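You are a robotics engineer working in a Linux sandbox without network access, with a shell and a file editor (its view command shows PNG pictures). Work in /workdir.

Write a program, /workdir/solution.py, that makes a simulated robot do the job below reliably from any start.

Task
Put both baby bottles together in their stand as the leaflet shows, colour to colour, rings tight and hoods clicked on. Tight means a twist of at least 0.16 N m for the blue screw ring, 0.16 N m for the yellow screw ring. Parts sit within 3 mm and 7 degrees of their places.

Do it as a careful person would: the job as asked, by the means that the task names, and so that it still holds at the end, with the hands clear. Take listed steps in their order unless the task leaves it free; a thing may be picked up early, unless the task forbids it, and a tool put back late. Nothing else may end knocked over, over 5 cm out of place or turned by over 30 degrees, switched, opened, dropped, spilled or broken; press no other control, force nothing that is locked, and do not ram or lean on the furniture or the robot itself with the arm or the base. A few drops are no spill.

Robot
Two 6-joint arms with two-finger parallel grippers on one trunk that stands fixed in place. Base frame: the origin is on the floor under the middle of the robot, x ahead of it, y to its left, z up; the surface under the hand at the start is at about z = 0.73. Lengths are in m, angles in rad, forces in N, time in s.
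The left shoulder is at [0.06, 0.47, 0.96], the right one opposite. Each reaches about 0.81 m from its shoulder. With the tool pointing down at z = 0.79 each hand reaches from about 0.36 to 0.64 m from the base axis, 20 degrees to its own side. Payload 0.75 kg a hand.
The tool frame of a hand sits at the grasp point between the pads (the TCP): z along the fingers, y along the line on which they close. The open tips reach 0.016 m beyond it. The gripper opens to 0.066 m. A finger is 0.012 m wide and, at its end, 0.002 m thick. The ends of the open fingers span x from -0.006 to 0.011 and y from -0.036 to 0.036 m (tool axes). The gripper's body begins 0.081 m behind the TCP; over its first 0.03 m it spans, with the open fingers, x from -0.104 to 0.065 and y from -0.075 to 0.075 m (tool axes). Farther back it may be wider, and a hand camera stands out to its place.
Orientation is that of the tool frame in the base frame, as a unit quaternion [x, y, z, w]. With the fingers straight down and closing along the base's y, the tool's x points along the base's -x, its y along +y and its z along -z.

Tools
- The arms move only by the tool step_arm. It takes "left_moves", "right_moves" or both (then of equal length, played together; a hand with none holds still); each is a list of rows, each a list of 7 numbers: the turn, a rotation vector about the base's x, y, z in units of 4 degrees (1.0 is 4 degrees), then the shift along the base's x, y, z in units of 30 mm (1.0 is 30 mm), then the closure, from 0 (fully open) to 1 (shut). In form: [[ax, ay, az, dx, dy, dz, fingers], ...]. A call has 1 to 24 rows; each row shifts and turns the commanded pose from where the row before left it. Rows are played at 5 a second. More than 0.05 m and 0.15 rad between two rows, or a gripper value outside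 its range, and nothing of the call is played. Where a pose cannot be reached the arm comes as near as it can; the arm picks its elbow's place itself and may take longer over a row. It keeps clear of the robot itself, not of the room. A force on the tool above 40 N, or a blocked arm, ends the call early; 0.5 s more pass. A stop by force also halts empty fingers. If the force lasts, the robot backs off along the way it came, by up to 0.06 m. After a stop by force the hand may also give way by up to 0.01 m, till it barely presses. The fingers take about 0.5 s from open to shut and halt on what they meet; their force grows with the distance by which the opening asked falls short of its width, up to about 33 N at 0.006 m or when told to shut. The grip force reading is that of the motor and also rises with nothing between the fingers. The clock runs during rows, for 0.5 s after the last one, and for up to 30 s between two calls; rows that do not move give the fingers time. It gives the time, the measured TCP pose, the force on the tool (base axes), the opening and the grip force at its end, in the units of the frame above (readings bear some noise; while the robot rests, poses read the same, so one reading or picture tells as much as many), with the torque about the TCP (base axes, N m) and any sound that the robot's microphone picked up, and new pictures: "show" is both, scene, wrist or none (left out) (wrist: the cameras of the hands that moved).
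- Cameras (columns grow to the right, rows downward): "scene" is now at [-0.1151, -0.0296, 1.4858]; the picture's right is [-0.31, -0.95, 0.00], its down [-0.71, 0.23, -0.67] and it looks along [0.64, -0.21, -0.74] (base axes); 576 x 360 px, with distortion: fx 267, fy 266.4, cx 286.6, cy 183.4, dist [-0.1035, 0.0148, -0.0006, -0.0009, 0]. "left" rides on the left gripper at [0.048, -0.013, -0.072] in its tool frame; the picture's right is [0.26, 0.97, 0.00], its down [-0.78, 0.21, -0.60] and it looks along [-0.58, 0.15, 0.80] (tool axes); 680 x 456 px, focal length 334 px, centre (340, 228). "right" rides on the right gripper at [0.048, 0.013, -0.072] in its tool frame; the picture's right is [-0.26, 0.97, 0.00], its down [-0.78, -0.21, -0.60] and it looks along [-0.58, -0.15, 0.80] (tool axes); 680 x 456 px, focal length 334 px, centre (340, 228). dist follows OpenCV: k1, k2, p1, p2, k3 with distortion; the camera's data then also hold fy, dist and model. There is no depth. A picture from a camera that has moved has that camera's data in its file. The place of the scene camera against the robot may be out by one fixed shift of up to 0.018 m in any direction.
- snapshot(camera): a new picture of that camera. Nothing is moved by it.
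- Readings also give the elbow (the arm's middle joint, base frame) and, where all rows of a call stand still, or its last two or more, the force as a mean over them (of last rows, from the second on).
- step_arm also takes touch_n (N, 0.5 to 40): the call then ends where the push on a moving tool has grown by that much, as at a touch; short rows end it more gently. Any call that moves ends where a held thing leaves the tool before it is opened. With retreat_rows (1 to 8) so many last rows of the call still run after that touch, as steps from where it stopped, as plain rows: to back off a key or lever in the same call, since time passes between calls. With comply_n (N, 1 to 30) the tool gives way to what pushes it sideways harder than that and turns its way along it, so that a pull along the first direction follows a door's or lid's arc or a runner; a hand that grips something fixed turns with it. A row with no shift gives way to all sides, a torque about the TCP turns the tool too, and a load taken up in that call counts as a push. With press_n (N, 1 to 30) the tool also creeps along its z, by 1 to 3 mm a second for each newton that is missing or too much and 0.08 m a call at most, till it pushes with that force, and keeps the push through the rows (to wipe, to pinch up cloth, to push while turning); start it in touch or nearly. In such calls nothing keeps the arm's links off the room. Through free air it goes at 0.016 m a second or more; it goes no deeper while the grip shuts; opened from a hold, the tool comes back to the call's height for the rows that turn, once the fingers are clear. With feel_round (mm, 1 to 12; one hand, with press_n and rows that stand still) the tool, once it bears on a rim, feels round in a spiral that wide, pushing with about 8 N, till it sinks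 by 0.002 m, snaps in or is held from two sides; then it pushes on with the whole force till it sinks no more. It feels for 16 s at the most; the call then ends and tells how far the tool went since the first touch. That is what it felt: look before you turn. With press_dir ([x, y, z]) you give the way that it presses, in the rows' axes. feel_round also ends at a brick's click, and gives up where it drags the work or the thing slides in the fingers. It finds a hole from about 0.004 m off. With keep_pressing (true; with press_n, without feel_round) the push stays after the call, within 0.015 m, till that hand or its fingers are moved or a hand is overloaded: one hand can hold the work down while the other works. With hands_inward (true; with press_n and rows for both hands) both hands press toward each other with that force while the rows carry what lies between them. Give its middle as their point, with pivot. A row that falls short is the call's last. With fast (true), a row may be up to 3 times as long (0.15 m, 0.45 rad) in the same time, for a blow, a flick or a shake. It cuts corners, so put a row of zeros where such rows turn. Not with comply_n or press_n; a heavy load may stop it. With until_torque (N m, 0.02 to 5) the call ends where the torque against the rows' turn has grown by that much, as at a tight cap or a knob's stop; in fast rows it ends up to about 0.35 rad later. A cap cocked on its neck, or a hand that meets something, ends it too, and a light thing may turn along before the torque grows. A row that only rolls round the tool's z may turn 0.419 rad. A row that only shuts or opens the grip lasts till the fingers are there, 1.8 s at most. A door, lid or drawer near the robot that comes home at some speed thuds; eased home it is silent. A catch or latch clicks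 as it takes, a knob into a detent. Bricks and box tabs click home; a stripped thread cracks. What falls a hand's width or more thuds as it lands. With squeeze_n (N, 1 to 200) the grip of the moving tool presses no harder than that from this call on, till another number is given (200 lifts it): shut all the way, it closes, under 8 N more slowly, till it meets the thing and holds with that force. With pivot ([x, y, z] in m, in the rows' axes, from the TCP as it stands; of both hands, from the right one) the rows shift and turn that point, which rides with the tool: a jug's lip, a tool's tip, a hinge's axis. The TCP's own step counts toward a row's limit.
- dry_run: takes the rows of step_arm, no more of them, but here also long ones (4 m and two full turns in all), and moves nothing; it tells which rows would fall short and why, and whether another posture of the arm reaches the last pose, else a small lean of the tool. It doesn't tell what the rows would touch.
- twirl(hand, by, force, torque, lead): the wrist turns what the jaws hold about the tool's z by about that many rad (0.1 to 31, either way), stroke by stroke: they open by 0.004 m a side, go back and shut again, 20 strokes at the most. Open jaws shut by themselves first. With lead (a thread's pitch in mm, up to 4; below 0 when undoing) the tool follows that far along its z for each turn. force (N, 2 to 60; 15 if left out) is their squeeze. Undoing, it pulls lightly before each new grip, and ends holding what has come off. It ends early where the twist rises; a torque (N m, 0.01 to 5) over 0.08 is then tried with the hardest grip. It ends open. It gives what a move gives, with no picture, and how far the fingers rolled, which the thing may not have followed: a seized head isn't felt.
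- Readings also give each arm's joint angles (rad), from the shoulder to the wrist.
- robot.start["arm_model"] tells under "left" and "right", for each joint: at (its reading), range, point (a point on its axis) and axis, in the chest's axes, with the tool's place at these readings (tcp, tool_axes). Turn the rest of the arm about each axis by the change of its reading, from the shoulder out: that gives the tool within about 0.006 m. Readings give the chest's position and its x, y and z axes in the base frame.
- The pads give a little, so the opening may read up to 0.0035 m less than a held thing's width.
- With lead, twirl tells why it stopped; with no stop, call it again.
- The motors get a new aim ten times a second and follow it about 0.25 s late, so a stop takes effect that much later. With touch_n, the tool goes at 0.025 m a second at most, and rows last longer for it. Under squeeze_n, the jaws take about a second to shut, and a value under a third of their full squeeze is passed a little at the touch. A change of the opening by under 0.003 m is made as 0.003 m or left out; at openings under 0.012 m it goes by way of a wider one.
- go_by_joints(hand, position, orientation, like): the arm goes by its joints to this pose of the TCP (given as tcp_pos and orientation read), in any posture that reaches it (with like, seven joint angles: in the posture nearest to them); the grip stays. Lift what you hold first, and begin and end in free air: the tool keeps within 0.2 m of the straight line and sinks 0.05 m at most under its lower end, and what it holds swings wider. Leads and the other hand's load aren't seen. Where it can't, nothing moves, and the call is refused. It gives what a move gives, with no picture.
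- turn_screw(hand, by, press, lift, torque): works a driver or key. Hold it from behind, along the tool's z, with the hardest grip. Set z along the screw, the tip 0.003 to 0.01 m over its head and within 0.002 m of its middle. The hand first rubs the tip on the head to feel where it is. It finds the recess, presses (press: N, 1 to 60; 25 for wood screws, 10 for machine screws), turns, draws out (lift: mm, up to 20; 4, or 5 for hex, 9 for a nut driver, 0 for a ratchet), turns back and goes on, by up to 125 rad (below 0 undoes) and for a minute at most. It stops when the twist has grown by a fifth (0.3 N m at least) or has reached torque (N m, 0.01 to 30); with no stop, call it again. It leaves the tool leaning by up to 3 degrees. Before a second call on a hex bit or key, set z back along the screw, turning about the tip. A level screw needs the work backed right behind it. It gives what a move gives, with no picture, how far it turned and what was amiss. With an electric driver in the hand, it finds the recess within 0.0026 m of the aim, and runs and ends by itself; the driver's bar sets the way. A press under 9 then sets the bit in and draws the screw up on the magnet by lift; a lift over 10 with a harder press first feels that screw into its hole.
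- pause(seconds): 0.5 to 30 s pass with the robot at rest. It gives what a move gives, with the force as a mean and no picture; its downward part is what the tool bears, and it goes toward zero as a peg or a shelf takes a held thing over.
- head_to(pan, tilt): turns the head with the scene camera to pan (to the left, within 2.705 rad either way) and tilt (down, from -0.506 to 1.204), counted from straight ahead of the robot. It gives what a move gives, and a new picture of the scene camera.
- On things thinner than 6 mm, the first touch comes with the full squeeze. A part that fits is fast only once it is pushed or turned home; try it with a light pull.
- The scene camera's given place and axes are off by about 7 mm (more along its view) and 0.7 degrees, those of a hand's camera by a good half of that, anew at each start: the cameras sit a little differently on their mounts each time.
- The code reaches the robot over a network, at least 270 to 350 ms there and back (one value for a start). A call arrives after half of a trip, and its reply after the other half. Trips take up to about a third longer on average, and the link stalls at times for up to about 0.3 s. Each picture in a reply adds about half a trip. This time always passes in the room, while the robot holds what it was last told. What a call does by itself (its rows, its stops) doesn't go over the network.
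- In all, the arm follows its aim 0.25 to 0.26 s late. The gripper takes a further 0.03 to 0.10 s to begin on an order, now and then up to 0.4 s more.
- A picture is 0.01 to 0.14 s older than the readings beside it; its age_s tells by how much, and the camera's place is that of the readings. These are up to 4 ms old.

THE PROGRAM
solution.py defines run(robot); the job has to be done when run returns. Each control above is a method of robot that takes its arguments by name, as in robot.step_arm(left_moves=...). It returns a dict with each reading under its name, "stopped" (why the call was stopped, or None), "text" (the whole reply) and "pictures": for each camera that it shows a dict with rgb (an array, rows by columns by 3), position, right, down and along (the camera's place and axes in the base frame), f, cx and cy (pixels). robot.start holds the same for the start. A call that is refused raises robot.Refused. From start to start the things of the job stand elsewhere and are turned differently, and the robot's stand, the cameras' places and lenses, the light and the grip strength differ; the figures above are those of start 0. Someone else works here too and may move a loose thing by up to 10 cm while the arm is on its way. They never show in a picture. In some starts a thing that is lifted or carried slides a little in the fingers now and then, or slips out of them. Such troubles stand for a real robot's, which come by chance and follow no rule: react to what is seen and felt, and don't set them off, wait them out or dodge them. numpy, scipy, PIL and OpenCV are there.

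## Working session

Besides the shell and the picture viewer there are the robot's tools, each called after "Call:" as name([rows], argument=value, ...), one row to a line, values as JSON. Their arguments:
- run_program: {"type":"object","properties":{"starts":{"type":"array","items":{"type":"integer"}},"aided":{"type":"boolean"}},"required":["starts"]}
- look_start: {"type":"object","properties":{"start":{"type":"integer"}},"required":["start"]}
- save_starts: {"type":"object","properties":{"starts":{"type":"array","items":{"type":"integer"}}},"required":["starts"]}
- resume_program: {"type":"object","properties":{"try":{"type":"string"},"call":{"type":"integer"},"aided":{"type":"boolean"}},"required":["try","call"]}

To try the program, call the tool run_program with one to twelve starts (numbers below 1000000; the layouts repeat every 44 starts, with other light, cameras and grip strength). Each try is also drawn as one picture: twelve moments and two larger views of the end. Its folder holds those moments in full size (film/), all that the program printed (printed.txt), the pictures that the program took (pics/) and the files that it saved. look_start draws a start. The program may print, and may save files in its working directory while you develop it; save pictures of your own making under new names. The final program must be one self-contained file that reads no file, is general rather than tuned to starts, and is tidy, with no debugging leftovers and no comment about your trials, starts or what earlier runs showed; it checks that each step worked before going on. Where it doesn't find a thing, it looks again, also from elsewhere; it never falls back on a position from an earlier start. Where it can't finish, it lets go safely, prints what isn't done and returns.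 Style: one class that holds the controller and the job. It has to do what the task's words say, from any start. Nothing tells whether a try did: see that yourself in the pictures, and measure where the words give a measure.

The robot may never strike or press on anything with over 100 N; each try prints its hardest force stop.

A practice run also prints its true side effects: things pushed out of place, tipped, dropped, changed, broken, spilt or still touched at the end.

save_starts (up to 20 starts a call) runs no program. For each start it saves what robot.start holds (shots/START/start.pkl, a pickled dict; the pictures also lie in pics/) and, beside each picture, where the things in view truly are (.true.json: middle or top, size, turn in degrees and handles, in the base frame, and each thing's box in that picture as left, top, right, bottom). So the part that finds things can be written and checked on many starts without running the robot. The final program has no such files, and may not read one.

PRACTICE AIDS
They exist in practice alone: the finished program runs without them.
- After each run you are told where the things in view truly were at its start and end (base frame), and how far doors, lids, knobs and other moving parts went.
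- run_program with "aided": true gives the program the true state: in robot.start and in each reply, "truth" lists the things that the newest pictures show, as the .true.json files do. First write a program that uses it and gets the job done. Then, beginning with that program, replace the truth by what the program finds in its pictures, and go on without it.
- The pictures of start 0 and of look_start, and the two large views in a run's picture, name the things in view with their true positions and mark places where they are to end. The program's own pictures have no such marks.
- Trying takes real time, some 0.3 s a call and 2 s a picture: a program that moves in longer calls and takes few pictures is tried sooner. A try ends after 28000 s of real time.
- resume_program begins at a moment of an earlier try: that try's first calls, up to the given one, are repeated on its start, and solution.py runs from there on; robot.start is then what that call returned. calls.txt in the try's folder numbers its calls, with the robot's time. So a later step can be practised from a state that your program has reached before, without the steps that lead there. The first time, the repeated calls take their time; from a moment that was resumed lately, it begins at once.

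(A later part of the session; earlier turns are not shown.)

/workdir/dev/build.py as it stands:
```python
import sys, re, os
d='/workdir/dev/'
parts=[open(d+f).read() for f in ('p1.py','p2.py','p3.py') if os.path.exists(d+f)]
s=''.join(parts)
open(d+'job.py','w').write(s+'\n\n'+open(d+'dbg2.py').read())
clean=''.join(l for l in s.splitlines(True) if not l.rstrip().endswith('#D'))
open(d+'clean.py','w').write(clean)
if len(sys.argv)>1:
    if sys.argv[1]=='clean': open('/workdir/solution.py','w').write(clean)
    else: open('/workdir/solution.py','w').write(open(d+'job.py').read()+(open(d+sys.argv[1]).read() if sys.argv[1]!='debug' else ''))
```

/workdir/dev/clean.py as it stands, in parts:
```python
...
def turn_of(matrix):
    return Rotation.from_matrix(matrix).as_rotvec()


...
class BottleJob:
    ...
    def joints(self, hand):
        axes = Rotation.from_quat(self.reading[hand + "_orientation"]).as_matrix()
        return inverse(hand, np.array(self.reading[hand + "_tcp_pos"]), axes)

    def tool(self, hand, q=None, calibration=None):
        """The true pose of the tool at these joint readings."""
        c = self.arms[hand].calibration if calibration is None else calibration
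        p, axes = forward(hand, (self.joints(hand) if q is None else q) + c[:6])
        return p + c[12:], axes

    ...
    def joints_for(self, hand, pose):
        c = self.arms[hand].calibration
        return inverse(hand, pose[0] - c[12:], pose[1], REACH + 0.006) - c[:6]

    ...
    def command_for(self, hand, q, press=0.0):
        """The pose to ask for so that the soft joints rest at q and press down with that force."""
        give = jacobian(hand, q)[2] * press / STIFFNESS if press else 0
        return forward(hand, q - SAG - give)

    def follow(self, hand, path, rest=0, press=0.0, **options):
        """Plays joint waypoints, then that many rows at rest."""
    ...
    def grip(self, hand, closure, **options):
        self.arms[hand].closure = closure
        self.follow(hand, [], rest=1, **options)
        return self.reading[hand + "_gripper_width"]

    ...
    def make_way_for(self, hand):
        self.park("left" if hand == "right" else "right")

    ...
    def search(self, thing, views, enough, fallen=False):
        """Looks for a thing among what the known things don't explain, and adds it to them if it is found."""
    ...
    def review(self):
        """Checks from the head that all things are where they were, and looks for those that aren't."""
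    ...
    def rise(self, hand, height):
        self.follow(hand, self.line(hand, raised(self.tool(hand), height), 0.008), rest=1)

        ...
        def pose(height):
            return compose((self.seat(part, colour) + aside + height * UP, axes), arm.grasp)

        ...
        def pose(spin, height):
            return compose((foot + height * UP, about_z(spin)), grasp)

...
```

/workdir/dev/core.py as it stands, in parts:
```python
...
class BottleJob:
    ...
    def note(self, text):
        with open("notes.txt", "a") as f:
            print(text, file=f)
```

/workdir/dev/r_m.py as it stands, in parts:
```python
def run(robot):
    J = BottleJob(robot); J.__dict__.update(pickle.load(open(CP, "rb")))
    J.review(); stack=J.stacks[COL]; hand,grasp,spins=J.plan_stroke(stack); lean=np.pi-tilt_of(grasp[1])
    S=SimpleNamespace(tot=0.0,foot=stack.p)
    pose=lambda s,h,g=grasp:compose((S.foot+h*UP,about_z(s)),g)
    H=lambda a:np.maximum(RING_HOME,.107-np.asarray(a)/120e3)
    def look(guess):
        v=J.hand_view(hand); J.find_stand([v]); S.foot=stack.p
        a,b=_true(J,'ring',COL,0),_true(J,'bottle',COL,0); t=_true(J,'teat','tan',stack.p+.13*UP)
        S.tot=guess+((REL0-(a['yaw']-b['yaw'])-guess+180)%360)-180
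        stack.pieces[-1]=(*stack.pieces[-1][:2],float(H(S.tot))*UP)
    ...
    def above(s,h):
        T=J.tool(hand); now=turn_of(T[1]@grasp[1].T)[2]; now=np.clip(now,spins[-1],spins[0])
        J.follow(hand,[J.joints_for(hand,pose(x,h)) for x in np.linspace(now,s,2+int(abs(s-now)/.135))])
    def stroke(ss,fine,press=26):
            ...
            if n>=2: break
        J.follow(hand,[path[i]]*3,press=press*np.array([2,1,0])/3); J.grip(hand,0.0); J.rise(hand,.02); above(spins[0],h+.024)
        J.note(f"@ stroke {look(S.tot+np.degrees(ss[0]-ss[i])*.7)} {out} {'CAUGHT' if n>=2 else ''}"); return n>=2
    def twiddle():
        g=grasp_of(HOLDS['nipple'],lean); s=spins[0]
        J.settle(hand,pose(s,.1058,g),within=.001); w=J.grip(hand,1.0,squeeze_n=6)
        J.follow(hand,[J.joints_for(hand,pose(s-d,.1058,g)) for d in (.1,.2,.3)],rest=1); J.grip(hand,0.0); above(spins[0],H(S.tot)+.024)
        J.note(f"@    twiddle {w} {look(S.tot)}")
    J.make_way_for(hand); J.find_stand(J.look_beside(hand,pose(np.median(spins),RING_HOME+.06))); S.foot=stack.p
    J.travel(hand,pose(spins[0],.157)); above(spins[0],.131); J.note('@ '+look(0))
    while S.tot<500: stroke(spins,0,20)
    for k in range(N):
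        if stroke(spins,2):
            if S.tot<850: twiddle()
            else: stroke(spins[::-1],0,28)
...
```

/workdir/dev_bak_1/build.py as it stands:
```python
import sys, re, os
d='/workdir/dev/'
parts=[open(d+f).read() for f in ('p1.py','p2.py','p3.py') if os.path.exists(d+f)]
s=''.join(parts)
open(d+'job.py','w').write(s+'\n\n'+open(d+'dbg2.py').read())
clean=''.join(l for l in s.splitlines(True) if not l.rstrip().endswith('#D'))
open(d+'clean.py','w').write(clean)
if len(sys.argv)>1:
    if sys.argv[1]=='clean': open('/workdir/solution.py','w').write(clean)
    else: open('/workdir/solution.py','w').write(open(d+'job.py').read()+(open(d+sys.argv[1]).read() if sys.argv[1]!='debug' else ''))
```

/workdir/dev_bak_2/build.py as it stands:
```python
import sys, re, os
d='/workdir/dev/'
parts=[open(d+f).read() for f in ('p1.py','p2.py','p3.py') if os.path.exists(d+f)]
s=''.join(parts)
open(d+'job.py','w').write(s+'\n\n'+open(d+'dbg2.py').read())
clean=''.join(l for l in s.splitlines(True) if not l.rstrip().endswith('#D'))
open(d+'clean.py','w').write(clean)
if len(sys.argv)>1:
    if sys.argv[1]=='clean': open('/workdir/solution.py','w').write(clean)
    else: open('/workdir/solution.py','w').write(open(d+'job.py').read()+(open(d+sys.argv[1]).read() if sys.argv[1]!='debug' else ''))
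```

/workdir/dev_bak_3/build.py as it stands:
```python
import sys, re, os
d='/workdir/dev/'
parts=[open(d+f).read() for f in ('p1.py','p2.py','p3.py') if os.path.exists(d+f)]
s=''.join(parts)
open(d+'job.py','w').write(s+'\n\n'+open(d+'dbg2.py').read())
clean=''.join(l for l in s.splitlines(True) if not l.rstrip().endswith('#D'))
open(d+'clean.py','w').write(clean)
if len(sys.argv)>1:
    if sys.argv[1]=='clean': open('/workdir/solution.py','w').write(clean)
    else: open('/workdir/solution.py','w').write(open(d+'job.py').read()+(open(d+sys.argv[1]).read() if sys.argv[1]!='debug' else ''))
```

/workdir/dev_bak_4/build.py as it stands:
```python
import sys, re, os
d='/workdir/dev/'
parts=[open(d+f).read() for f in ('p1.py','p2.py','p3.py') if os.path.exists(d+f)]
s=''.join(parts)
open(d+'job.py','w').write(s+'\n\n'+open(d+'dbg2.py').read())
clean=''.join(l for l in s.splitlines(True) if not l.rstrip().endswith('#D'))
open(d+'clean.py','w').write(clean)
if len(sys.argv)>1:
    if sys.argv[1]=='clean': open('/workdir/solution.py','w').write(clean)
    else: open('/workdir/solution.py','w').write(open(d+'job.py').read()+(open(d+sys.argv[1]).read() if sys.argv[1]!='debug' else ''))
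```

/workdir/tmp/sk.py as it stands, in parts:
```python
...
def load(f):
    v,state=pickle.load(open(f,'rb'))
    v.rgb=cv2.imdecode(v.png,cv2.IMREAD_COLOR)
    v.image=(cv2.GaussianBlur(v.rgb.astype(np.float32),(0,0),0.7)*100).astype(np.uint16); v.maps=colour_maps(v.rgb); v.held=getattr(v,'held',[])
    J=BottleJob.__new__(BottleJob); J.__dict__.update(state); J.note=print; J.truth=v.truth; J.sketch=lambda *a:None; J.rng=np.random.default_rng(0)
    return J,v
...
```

Call:
resume_program(try="045_start28", call=396, aided=true)

```text
start 28: the program crashed; ended at 1523 s after 218 calls; force stops 0; side effects: yellow ring is still touched; picture: runs/056_start28/film.png
truly, at the start (base frame, m): blue baby bottle middle [0.569, -0.078, 0.796], turned -90.0 degrees; bottle teat middle [0.355, -0.289, 0.764], turned -146.0 degrees; yellow baby bottle middle [0.527, -0.262, 0.796], turned -79.0 degrees; bottle teat middle [0.54, 0.027, 0.764], turned 41.0 degrees; blue screw ring middle [0.349, -0.18, 0.75], turned -97.0 degrees; blue bottle hood middle [0.334, -0.072, 0.764], turned -134.0 degrees; yellow screw ring middle [0.323, 0.158, 0.75], turned -160.0 degrees; yellow bottle hood middle [0.502, -0.36, 0.76], turned 83.0 degrees; bottle stand middle [0.45, -0.065, 0.759], turned -90.0 degrees; green draining board middle [0.42, -0.065, 0.735], turned -90.0 degrees
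truly, at the end (base frame, m): blue baby bottle middle [0.452, -0.014, 0.804], turned -108.0 degrees; bottle teat middle [0.453, -0.123, 0.878], turned -93.0 degrees; yellow baby bottle middle [0.453, -0.123, 0.804], turned -22.0 degrees; bottle teat middle [0.452, -0.014, 0.878], turned -35.0 degrees; blue screw ring middle [0.452, -0.014, 0.859], turned -97.0 degrees; blue bottle hood middle [0.335, -0.072, 0.764], turned -134.0 degrees; yellow screw ring middle [0.453, -0.123, 0.859], turned 175.0 degrees; yellow bottle hood middle [0.503, -0.361, 0.76], turned 83.0 degrees; bottle stand middle [0.452, -0.069, 0.759], turned -89.0 degrees; green draining board middle [0.421, -0.065, 0.735], turned -90.0 degrees; bottle leaflet middle [0.731, -0.159, 0.863], turned -85.0 degrees
Traceback (most recent call last):
  File "solution.py", line 1624, in run
    J.follow(hand,[path[i]]*2+path[i::-1],press=np.r_[20,24,np.where(np.arange(i+1)<10,25,16)]); a=S.tot; J.note(f"@      back {tot(700):.0f} (hand {a-7.73*i:.0f}) F {J.reading[hand+'_ft_force']} z {J.tool(hand)[0][2]*1000:.1f}")
    ~~~~~~~~^^^^^^^^^^^^^^^^^^^^^^^^^^^^^^^^^^^^^^^^^^^^^^^^^^^^^^^^^^^^^^^^^^^^^^^^^^^^^^^^^^^
  File "solution.py", line 598, in follow
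    for q, force in zip(path, np.broadcast_to(press, len(path))):
                              ~~~~~~~~~~~~~~~^^^^^^^^^^^^^^^^^^
ValueError: operands could not be broadcast together with remapped shapes [original->remapped]: (2,)  and requested shape (36,)
```

```bash
cd /workdir; grep -E "^@|!" runs/056_start28/notes.txt | cut -c1-250
```

```text
@ 0 teat 293 ecc [-0.2 -0.4]
@ stroke 199 teat 292 ecc [-0.7 -0.1] [13] 
@ stroke 397 teat 293 ecc [-1.1 -0.2] [15] 
@ stroke 596 teat 292 ecc [-1.  -0.5] [14] 
@ P12 step 3 from 596 to 851 (hand 874) [11, 13, 11, 9, 17, 19, 21, 30]
@      back 585 (hand 573) F [2.0, 3.9, 22.7] z 880.8
@ P22 step 3 from 585 to 848 (hand 863) [14, 10, 11, 18, 11, 15, 16, 19]
@      back 583 (hand 570) F [2.8, 3.6, 22.1] z 881.0
@ P8 step 3 from 583 to 844 (hand 861) [13, 8, 14, 15, 13, 15, 16, 22]
@      back 576 (hand 566) F [2.2, 3.7, 24.4] z 881.1
@ P17 step 3 from 576 to 842 (hand 854) [19, 13, 15, 13, 16, 16, 19, 20]
@      back 573 (hand 564) F [2.7, 3.4, 24.9] z 881.0
@ P12 step 3 from 573 to 838 (hand 851) [13, 12, 15, 15, 20, 19, 18]
@      back 569 (hand 560) F [1.5, 3.1, 23.9] z 880.9
@ P22 step 3 from 569 to 840 (hand 847) [14, 9, 13, 16, 14, 13, 22]
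@      back 572 (hand 562) F [3.1, 4.4, 24.3] z 881.2
@ P8 step 3 from 572 to 839 (hand 850) [14, 11, 11, 11, 15, 18, 23]
@      back 571 (hand 561) F [2.5, 4.7, 25.1] z 881.3
@ P17 step 3 from 571 to 841 (hand 849) [9, 12, 15, 16, 14, 17, 21]
@      back 773 (hand 563) F [3.7, 3.0, 21.7] z 879.5
@      back 773 (hand 603) F [4.6, 5.8, 19.7] z 879.8
@      back 773 (hand 603) F [2.5, 2.6, 20.5] z 879.9
@      back 773 (hand 603) F [2.2, 1.7, 20.9] z 879.7
@      back 773 (hand 603) F [3.5, 3.7, 21.3] z 879.6
@ P12 step 3 from 773 to 773 (hand 742) [29, 25]
```

```bash
cd /workdir; python3 - <<'E'
s=open('dev/r_m.py').read()
s=s.replace("J.review(); stack","J.__dict__.update(pickle.load(open(STATE,'rb'))[1]); stack")
s=s.replace("def twiddle():","def twiddle(shift,by):")
s=s.replace("J.follow(hand,[J.joints_for(hand,pose(s-d,.1058,g)) for d in (.1,.2,.3)],rest=1);","P=lambda d:(pose(s-by*d,.1058,g)[0]+np.r_[shift,0]*d/1000,pose(s-by*d,.1058,g)[1]); p0=J.tool(hand)[0]; J.follow(hand,[J.joints_for(hand,P(d)) for d in (.33,.66,1)],rest=1); w=(w,np.round((J.tool(hand)[0]-p0)*1000,1));")
s=s[:s.index("    J.make_way_for(hand)")]+'''
    arm=J.arms[hand]; arm.closure=1.0; q=J.joints(hand); T=J.tool(hand); now=turn_of(T[1]@grasp[1].T)[2]
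    q=J.joints_for(hand,pose(now,.0995)); arm.aim=J.command_for(hand,q,26); J.follow(hand,[q]*3,press=[17,8,0]); J.grip(hand,0.0); J.rise(hand,.02)
    above(spins[0],.125); J.note('@ '+look(713))
    for shift,by in [((0,0),.3),((4,0),0),((0,4),0),((-4,0),0),((0,-4),0),((4,0),0),((0,4),0)]:
        J.note(f'@ {shift} {by}'); twiddle(shift,by)
        if not stroke(spins[:9],2,22) or S.tot>800: break
CP='/workdir/runs/045_start28/dbg/cp_396.pkl'; STATE='/workdir/runs/045_start28/dbg/0451_stand.pkl'; COL='yellow'; REL0=250
'''
open('dev/r_o.py','w').write(s)
E
python3 dev/build.py r_o.py
```

```text
(no output)
```

Call:
resume_program(try="045_start28", call=446, aided=true)

```text
start 28: the program ran to its end; ended at 1444 s after 136 calls; force stops 0; side effects: none; picture: runs/057_start28/film.png
truly, at the start (base frame, m): blue baby bottle middle [0.569, -0.078, 0.796], turned -90.0 degrees; bottle teat middle [0.355, -0.289, 0.764], turned -146.0 degrees; yellow baby bottle middle [0.527, -0.262, 0.796], turned -79.0 degrees; bottle teat middle [0.54, 0.027, 0.764], turned 41.0 degrees; blue screw ring middle [0.349, -0.18, 0.75], turned -97.0 degrees; blue bottle hood middle [0.334, -0.072, 0.764], turned -134.0 degrees; yellow screw ring middle [0.323, 0.158, 0.75], turned -160.0 degrees; yellow bottle hood middle [0.502, -0.36, 0.76], turned 83.0 degrees; bottle stand middle [0.45, -0.065, 0.759], turned -90.0 degrees; green draining board middle [0.42, -0.065, 0.735], turned -90.0 degrees
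truly, at the end (base frame, m): blue baby bottle middle [0.452, -0.012, 0.804], turned -109.0 degrees; bottle teat middle [0.451, -0.123, 0.878], turned -31.0 degrees; yellow baby bottle middle [0.451, -0.123, 0.804], turned 48.0 degrees; bottle teat middle [0.452, -0.012, 0.878], turned -36.0 degrees; blue screw ring middle [0.452, -0.012, 0.859], turned -98.0 degrees; blue bottle hood middle [0.334, -0.072, 0.764], turned -134.0 degrees; yellow screw ring middle [0.451, -0.123, 0.86], turned -54.0 degrees; yellow bottle hood middle [0.502, -0.36, 0.76], turned 83.0 degrees; bottle stand middle [0.45, -0.067, 0.759], turned -90.0 degrees; green draining board middle [0.42, -0.065, 0.735], turned -90.0 degrees; bottle leaflet middle [0.731, -0.159, 0.863], turned -85.0 degrees
```

```bash
cd /workdir; grep -E "^@|!" runs/057_start28/notes.txt | cut -c1-250
```

```text
@ 712 teat 293 ecc [-0.6 -0.2]
@ (0, 0) 0.3
@    twiddle (0.011, array([ 1.4,  0.1, -0.1])) 712 teat 281 ecc [-1.  -0.4]
@ stroke 712 teat 281 ecc [-1.2 -0.2] [34, 31] CAUGHT
@ (4, 0) 0
@    twiddle (0.0116, array([ 2. , -0.1, -0.1])) 713 teat 278 ecc [0.1 0.3]
@ stroke 712 teat 278 ecc [-0.3  0. ] [32, 31] CAUGHT
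@ (0, 4) 0
@    twiddle (0.0118, array([1.4, 0.6, 0.3])) 713 teat 279 ecc [-0.8 -0.7]
@ stroke 713 teat 278 ecc [-1.  -0.3] [31, 30] CAUGHT
@ (-4, 0) 0
@    twiddle (0.0108, array([-0.5, -0.6, -0.9])) 713 teat 278 ecc [-1.1 -0.6]
@ stroke 713 teat 278 ecc [-1. -0.] [32, 31] CAUGHT
@ (0, -4) 0
@    twiddle (0.0107, array([-0.2, -0.3, -0.1])) 713 teat 278 ecc [-0.9 -0.7]
@ stroke 712 teat 278 ecc [-1.1  0.1] [27, 33, 34] CAUGHT
@ (4, 0) 0
@    twiddle (0.0124, array([2.8, 0.7, 0.6])) 712 teat 279 ecc [-0.1 -0.2]
@ stroke 713 teat 279 ecc [-0.1  0. ] [33, 33] CAUGHT
@ (0, 4) 0
@    twiddle (0.0113, array([ 0.5,  1.5, -0.4])) 713 teat 281 ecc [-0.5 -0.6]
@ stroke 712 teat 281 ecc [-0.6  0.2] [31, 31] CAUGHT
```

```bash
cd /workdir; python3 - <<'E'
import re,glob,numpy as np
for r in sorted(glob.glob('runs/03[78]_*')+glob.glob('runs/045_*')):
    txt=open(r+'/notes.txt').read()
    for seg in re.split(r'\n(?===)',txt):
        if not seg.startswith('== tighten'): continue
        L=[(int(m[1]),*map(float,m[2].split(',')),*map(float,m[3].split(',')),float(m[4])) for m in re.finditer(r'turn (\d+) F \[(.*?)\] T \[(.*?)\] w (\S+)',seg)]
        if not L: continue
        L=np.array(L); air=L[L[:,7]>.06]; g=L[L[:,7]<.06]; lo=g[g[:,0]>4]; b=g[g[:,0]<=3]
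        st=re.search(r'stroke (\w+) lean (\S+) spins (\S+) (\S+)',seg)
        print(r[5:],seg[15:19],st[1][0],st[2],'air Fz %.1f T %.2f'%(air[:,3].mean(),air[:,6].mean()),'| P19 Fz %.0f-%.0f'%(lo[:,3].min(),lo[:,3].max()),'| P26 Fz %.0f-%.0f lat %.0f'%(b[:,3].min(),b[:,3].max(),np.hypot(b[:,1],b[:,2]).max()),'Mxy %.2f'%np.hypot(b[:,4],b[:,5]).max(),'last',b[-1,3],b[-1,6])
E
```

```text
037_start0 blue r 0.00 air Fz 1.2 T 0.07 | P19 Fz 22-28 | P26 Fz 27-37 lat 9 Mxy 0.54 last 32.7 0.38
037_start0 yell r 0.00 air Fz 0.6 T 0.06 | P19 Fz 27-35 | P26 Fz 28-37 lat 9 Mxy 0.94 last 31.5 0.38
037_start20 blue r 0.10 air Fz 0.2 T 0.05 | P19 Fz 22-33 | P26 Fz 26-32 lat 15 Mxy 0.34 last 26.1 0.32
037_start20 yell r 0.00 air Fz 0.9 T 0.08 | P19 Fz 24-33 | P26 Fz 29-35 lat 8 Mxy 0.71 last 33.4 0.33
037_start41 blue r 0.00 air Fz 0.6 T 0.07 | P19 Fz 23-28 | P26 Fz 28-34 lat 11 Mxy 0.51 last 30.8 0.33
037_start41 yell r 0.00 air Fz 1.2 T 0.06 | P19 Fz 23-30 | P26 Fz 28-38 lat 8 Mxy 0.84 last 29.8 0.29
037_start7 blue l 0.20 air Fz -0.2 T 0.07 | P19 Fz 22-34 | P26 Fz 25-35 lat 13 Mxy 0.69 last 26.3 0.43
037_start7 yell r 0.00 air Fz 0.9 T 0.07 | P19 Fz 24-30 | P26 Fz 26-34 lat 11 Mxy 0.39 last 33.4 0.38
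038_start21 blue l 0.10 air Fz -0.3 T 0.07 | P19 Fz 19-28 | P26 Fz 26-34 lat 16 Mxy 0.42 last 33.4 0.37
038_start27 blue l 0.20 air Fz 0.2 T 0.08 | P19 Fz 20-27 | P26 Fz 26-35 lat 15 Mxy 0.34 last 29.3 0.38
038_start27 yell r 0.00 air Fz 0.6 T 0.04 | P19 Fz 24-27 | P26 Fz 26-35 lat 8 Mxy 0.44 last 29.9 0.34
038_start34 blue r 0.00 air Fz -0.2 T 0.07 | P19 Fz 23-33 | P26 Fz 28-34 lat 9 Mxy 0.68 last 33.2 0.37
038_start34 yell r 0.00 air Fz 0.9 T 0.09 | P19 Fz 23-29 | P26 Fz 26-35 lat 4 Mxy 0.41 last 27.4 0.41
038_start38 blue r 0.40 air Fz -1.2 T 0.07 | P19 Fz 20-28 | P26 Fz 27-34 lat 20 Mxy 0.53 last 27.3 0.4
038_start38 yell r 0.20 air Fz 0.3 T 0.09 | P19 Fz 21-35 | P26 Fz 27-36 lat 15 Mxy 0.59 last 31.1 0.38
038_start42 blue l 0.00 air Fz 0.9 T 0.06 | P19 Fz 24-30 | P26 Fz 26-34 lat 8 Mxy 0.50 last 32.4 0.4
038_start42 yell r 0.00 air Fz 1.0 T 0.08 | P19 Fz 23-28 | P26 Fz 25-35 lat 11 Mxy 0.62 last 31.6 0.34
038_start9 blue l 0.30 air Fz 0.1 T 0.07 | P19 Fz 21-27 | P26 Fz 25-32 lat 16 Mxy 0.46 last 26.5 0.35
038_start9 yell r 0.20 air Fz -0.1 T 0.05 | P19 Fz 21-34 | P26 Fz 28-34 lat 13 Mxy 0.38 last 29.2 0.31
045_start21 blue l 0.10 air Fz -0.1 T 0.08 | P19 Fz 20-31 | P26 Fz 26-35 lat 15 Mxy 0.59 last 30.4 0.44
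045_start21 yell r 0.00 air Fz -0.1 T 0.07 | P19 Fz 26-29 | P26 Fz 28-34 lat 11 Mxy 0.43 last 30.1 0.35
045_start28 blue r 0.30 air Fz -0.6 T 0.08 | P19 Fz 20-28 | P26 Fz 26-32 lat 16 Mxy 0.31 last 31.2 0.36
045_start28 yell r 0.00 air Fz -0.1 T 0.09 | P19 Fz 26-28 | P26 Fz 28-30 lat 2 Mxy 0.18 last 29.6 0.43
045_start38 blue r 0.40 air Fz -0.7 T 0.08 | P19 Fz 19-26 | P26 Fz 25-34 lat 20 Mxy 0.57 last 26.6 0.45
045_start38 yell r 0.00 air Fz -1.5 T 0.09 | P19 Fz 24-26 | P26 Fz 26-31 lat 9 Mxy 0.54 last 31.1 0.42
045_start9 blue l 0.40 air Fz -0.7 T 0.08 | P19 Fz 21-27 | P26 Fz 25-31 lat 15 Mxy 0.44 last 27.2 0.45
045_start9 yell r 0.30 air Fz -0.1 T 0.06 | P19 Fz 20-27 | P26 Fz 28-32 lat 18 Mxy 0.37 last 32.1 0.37
```

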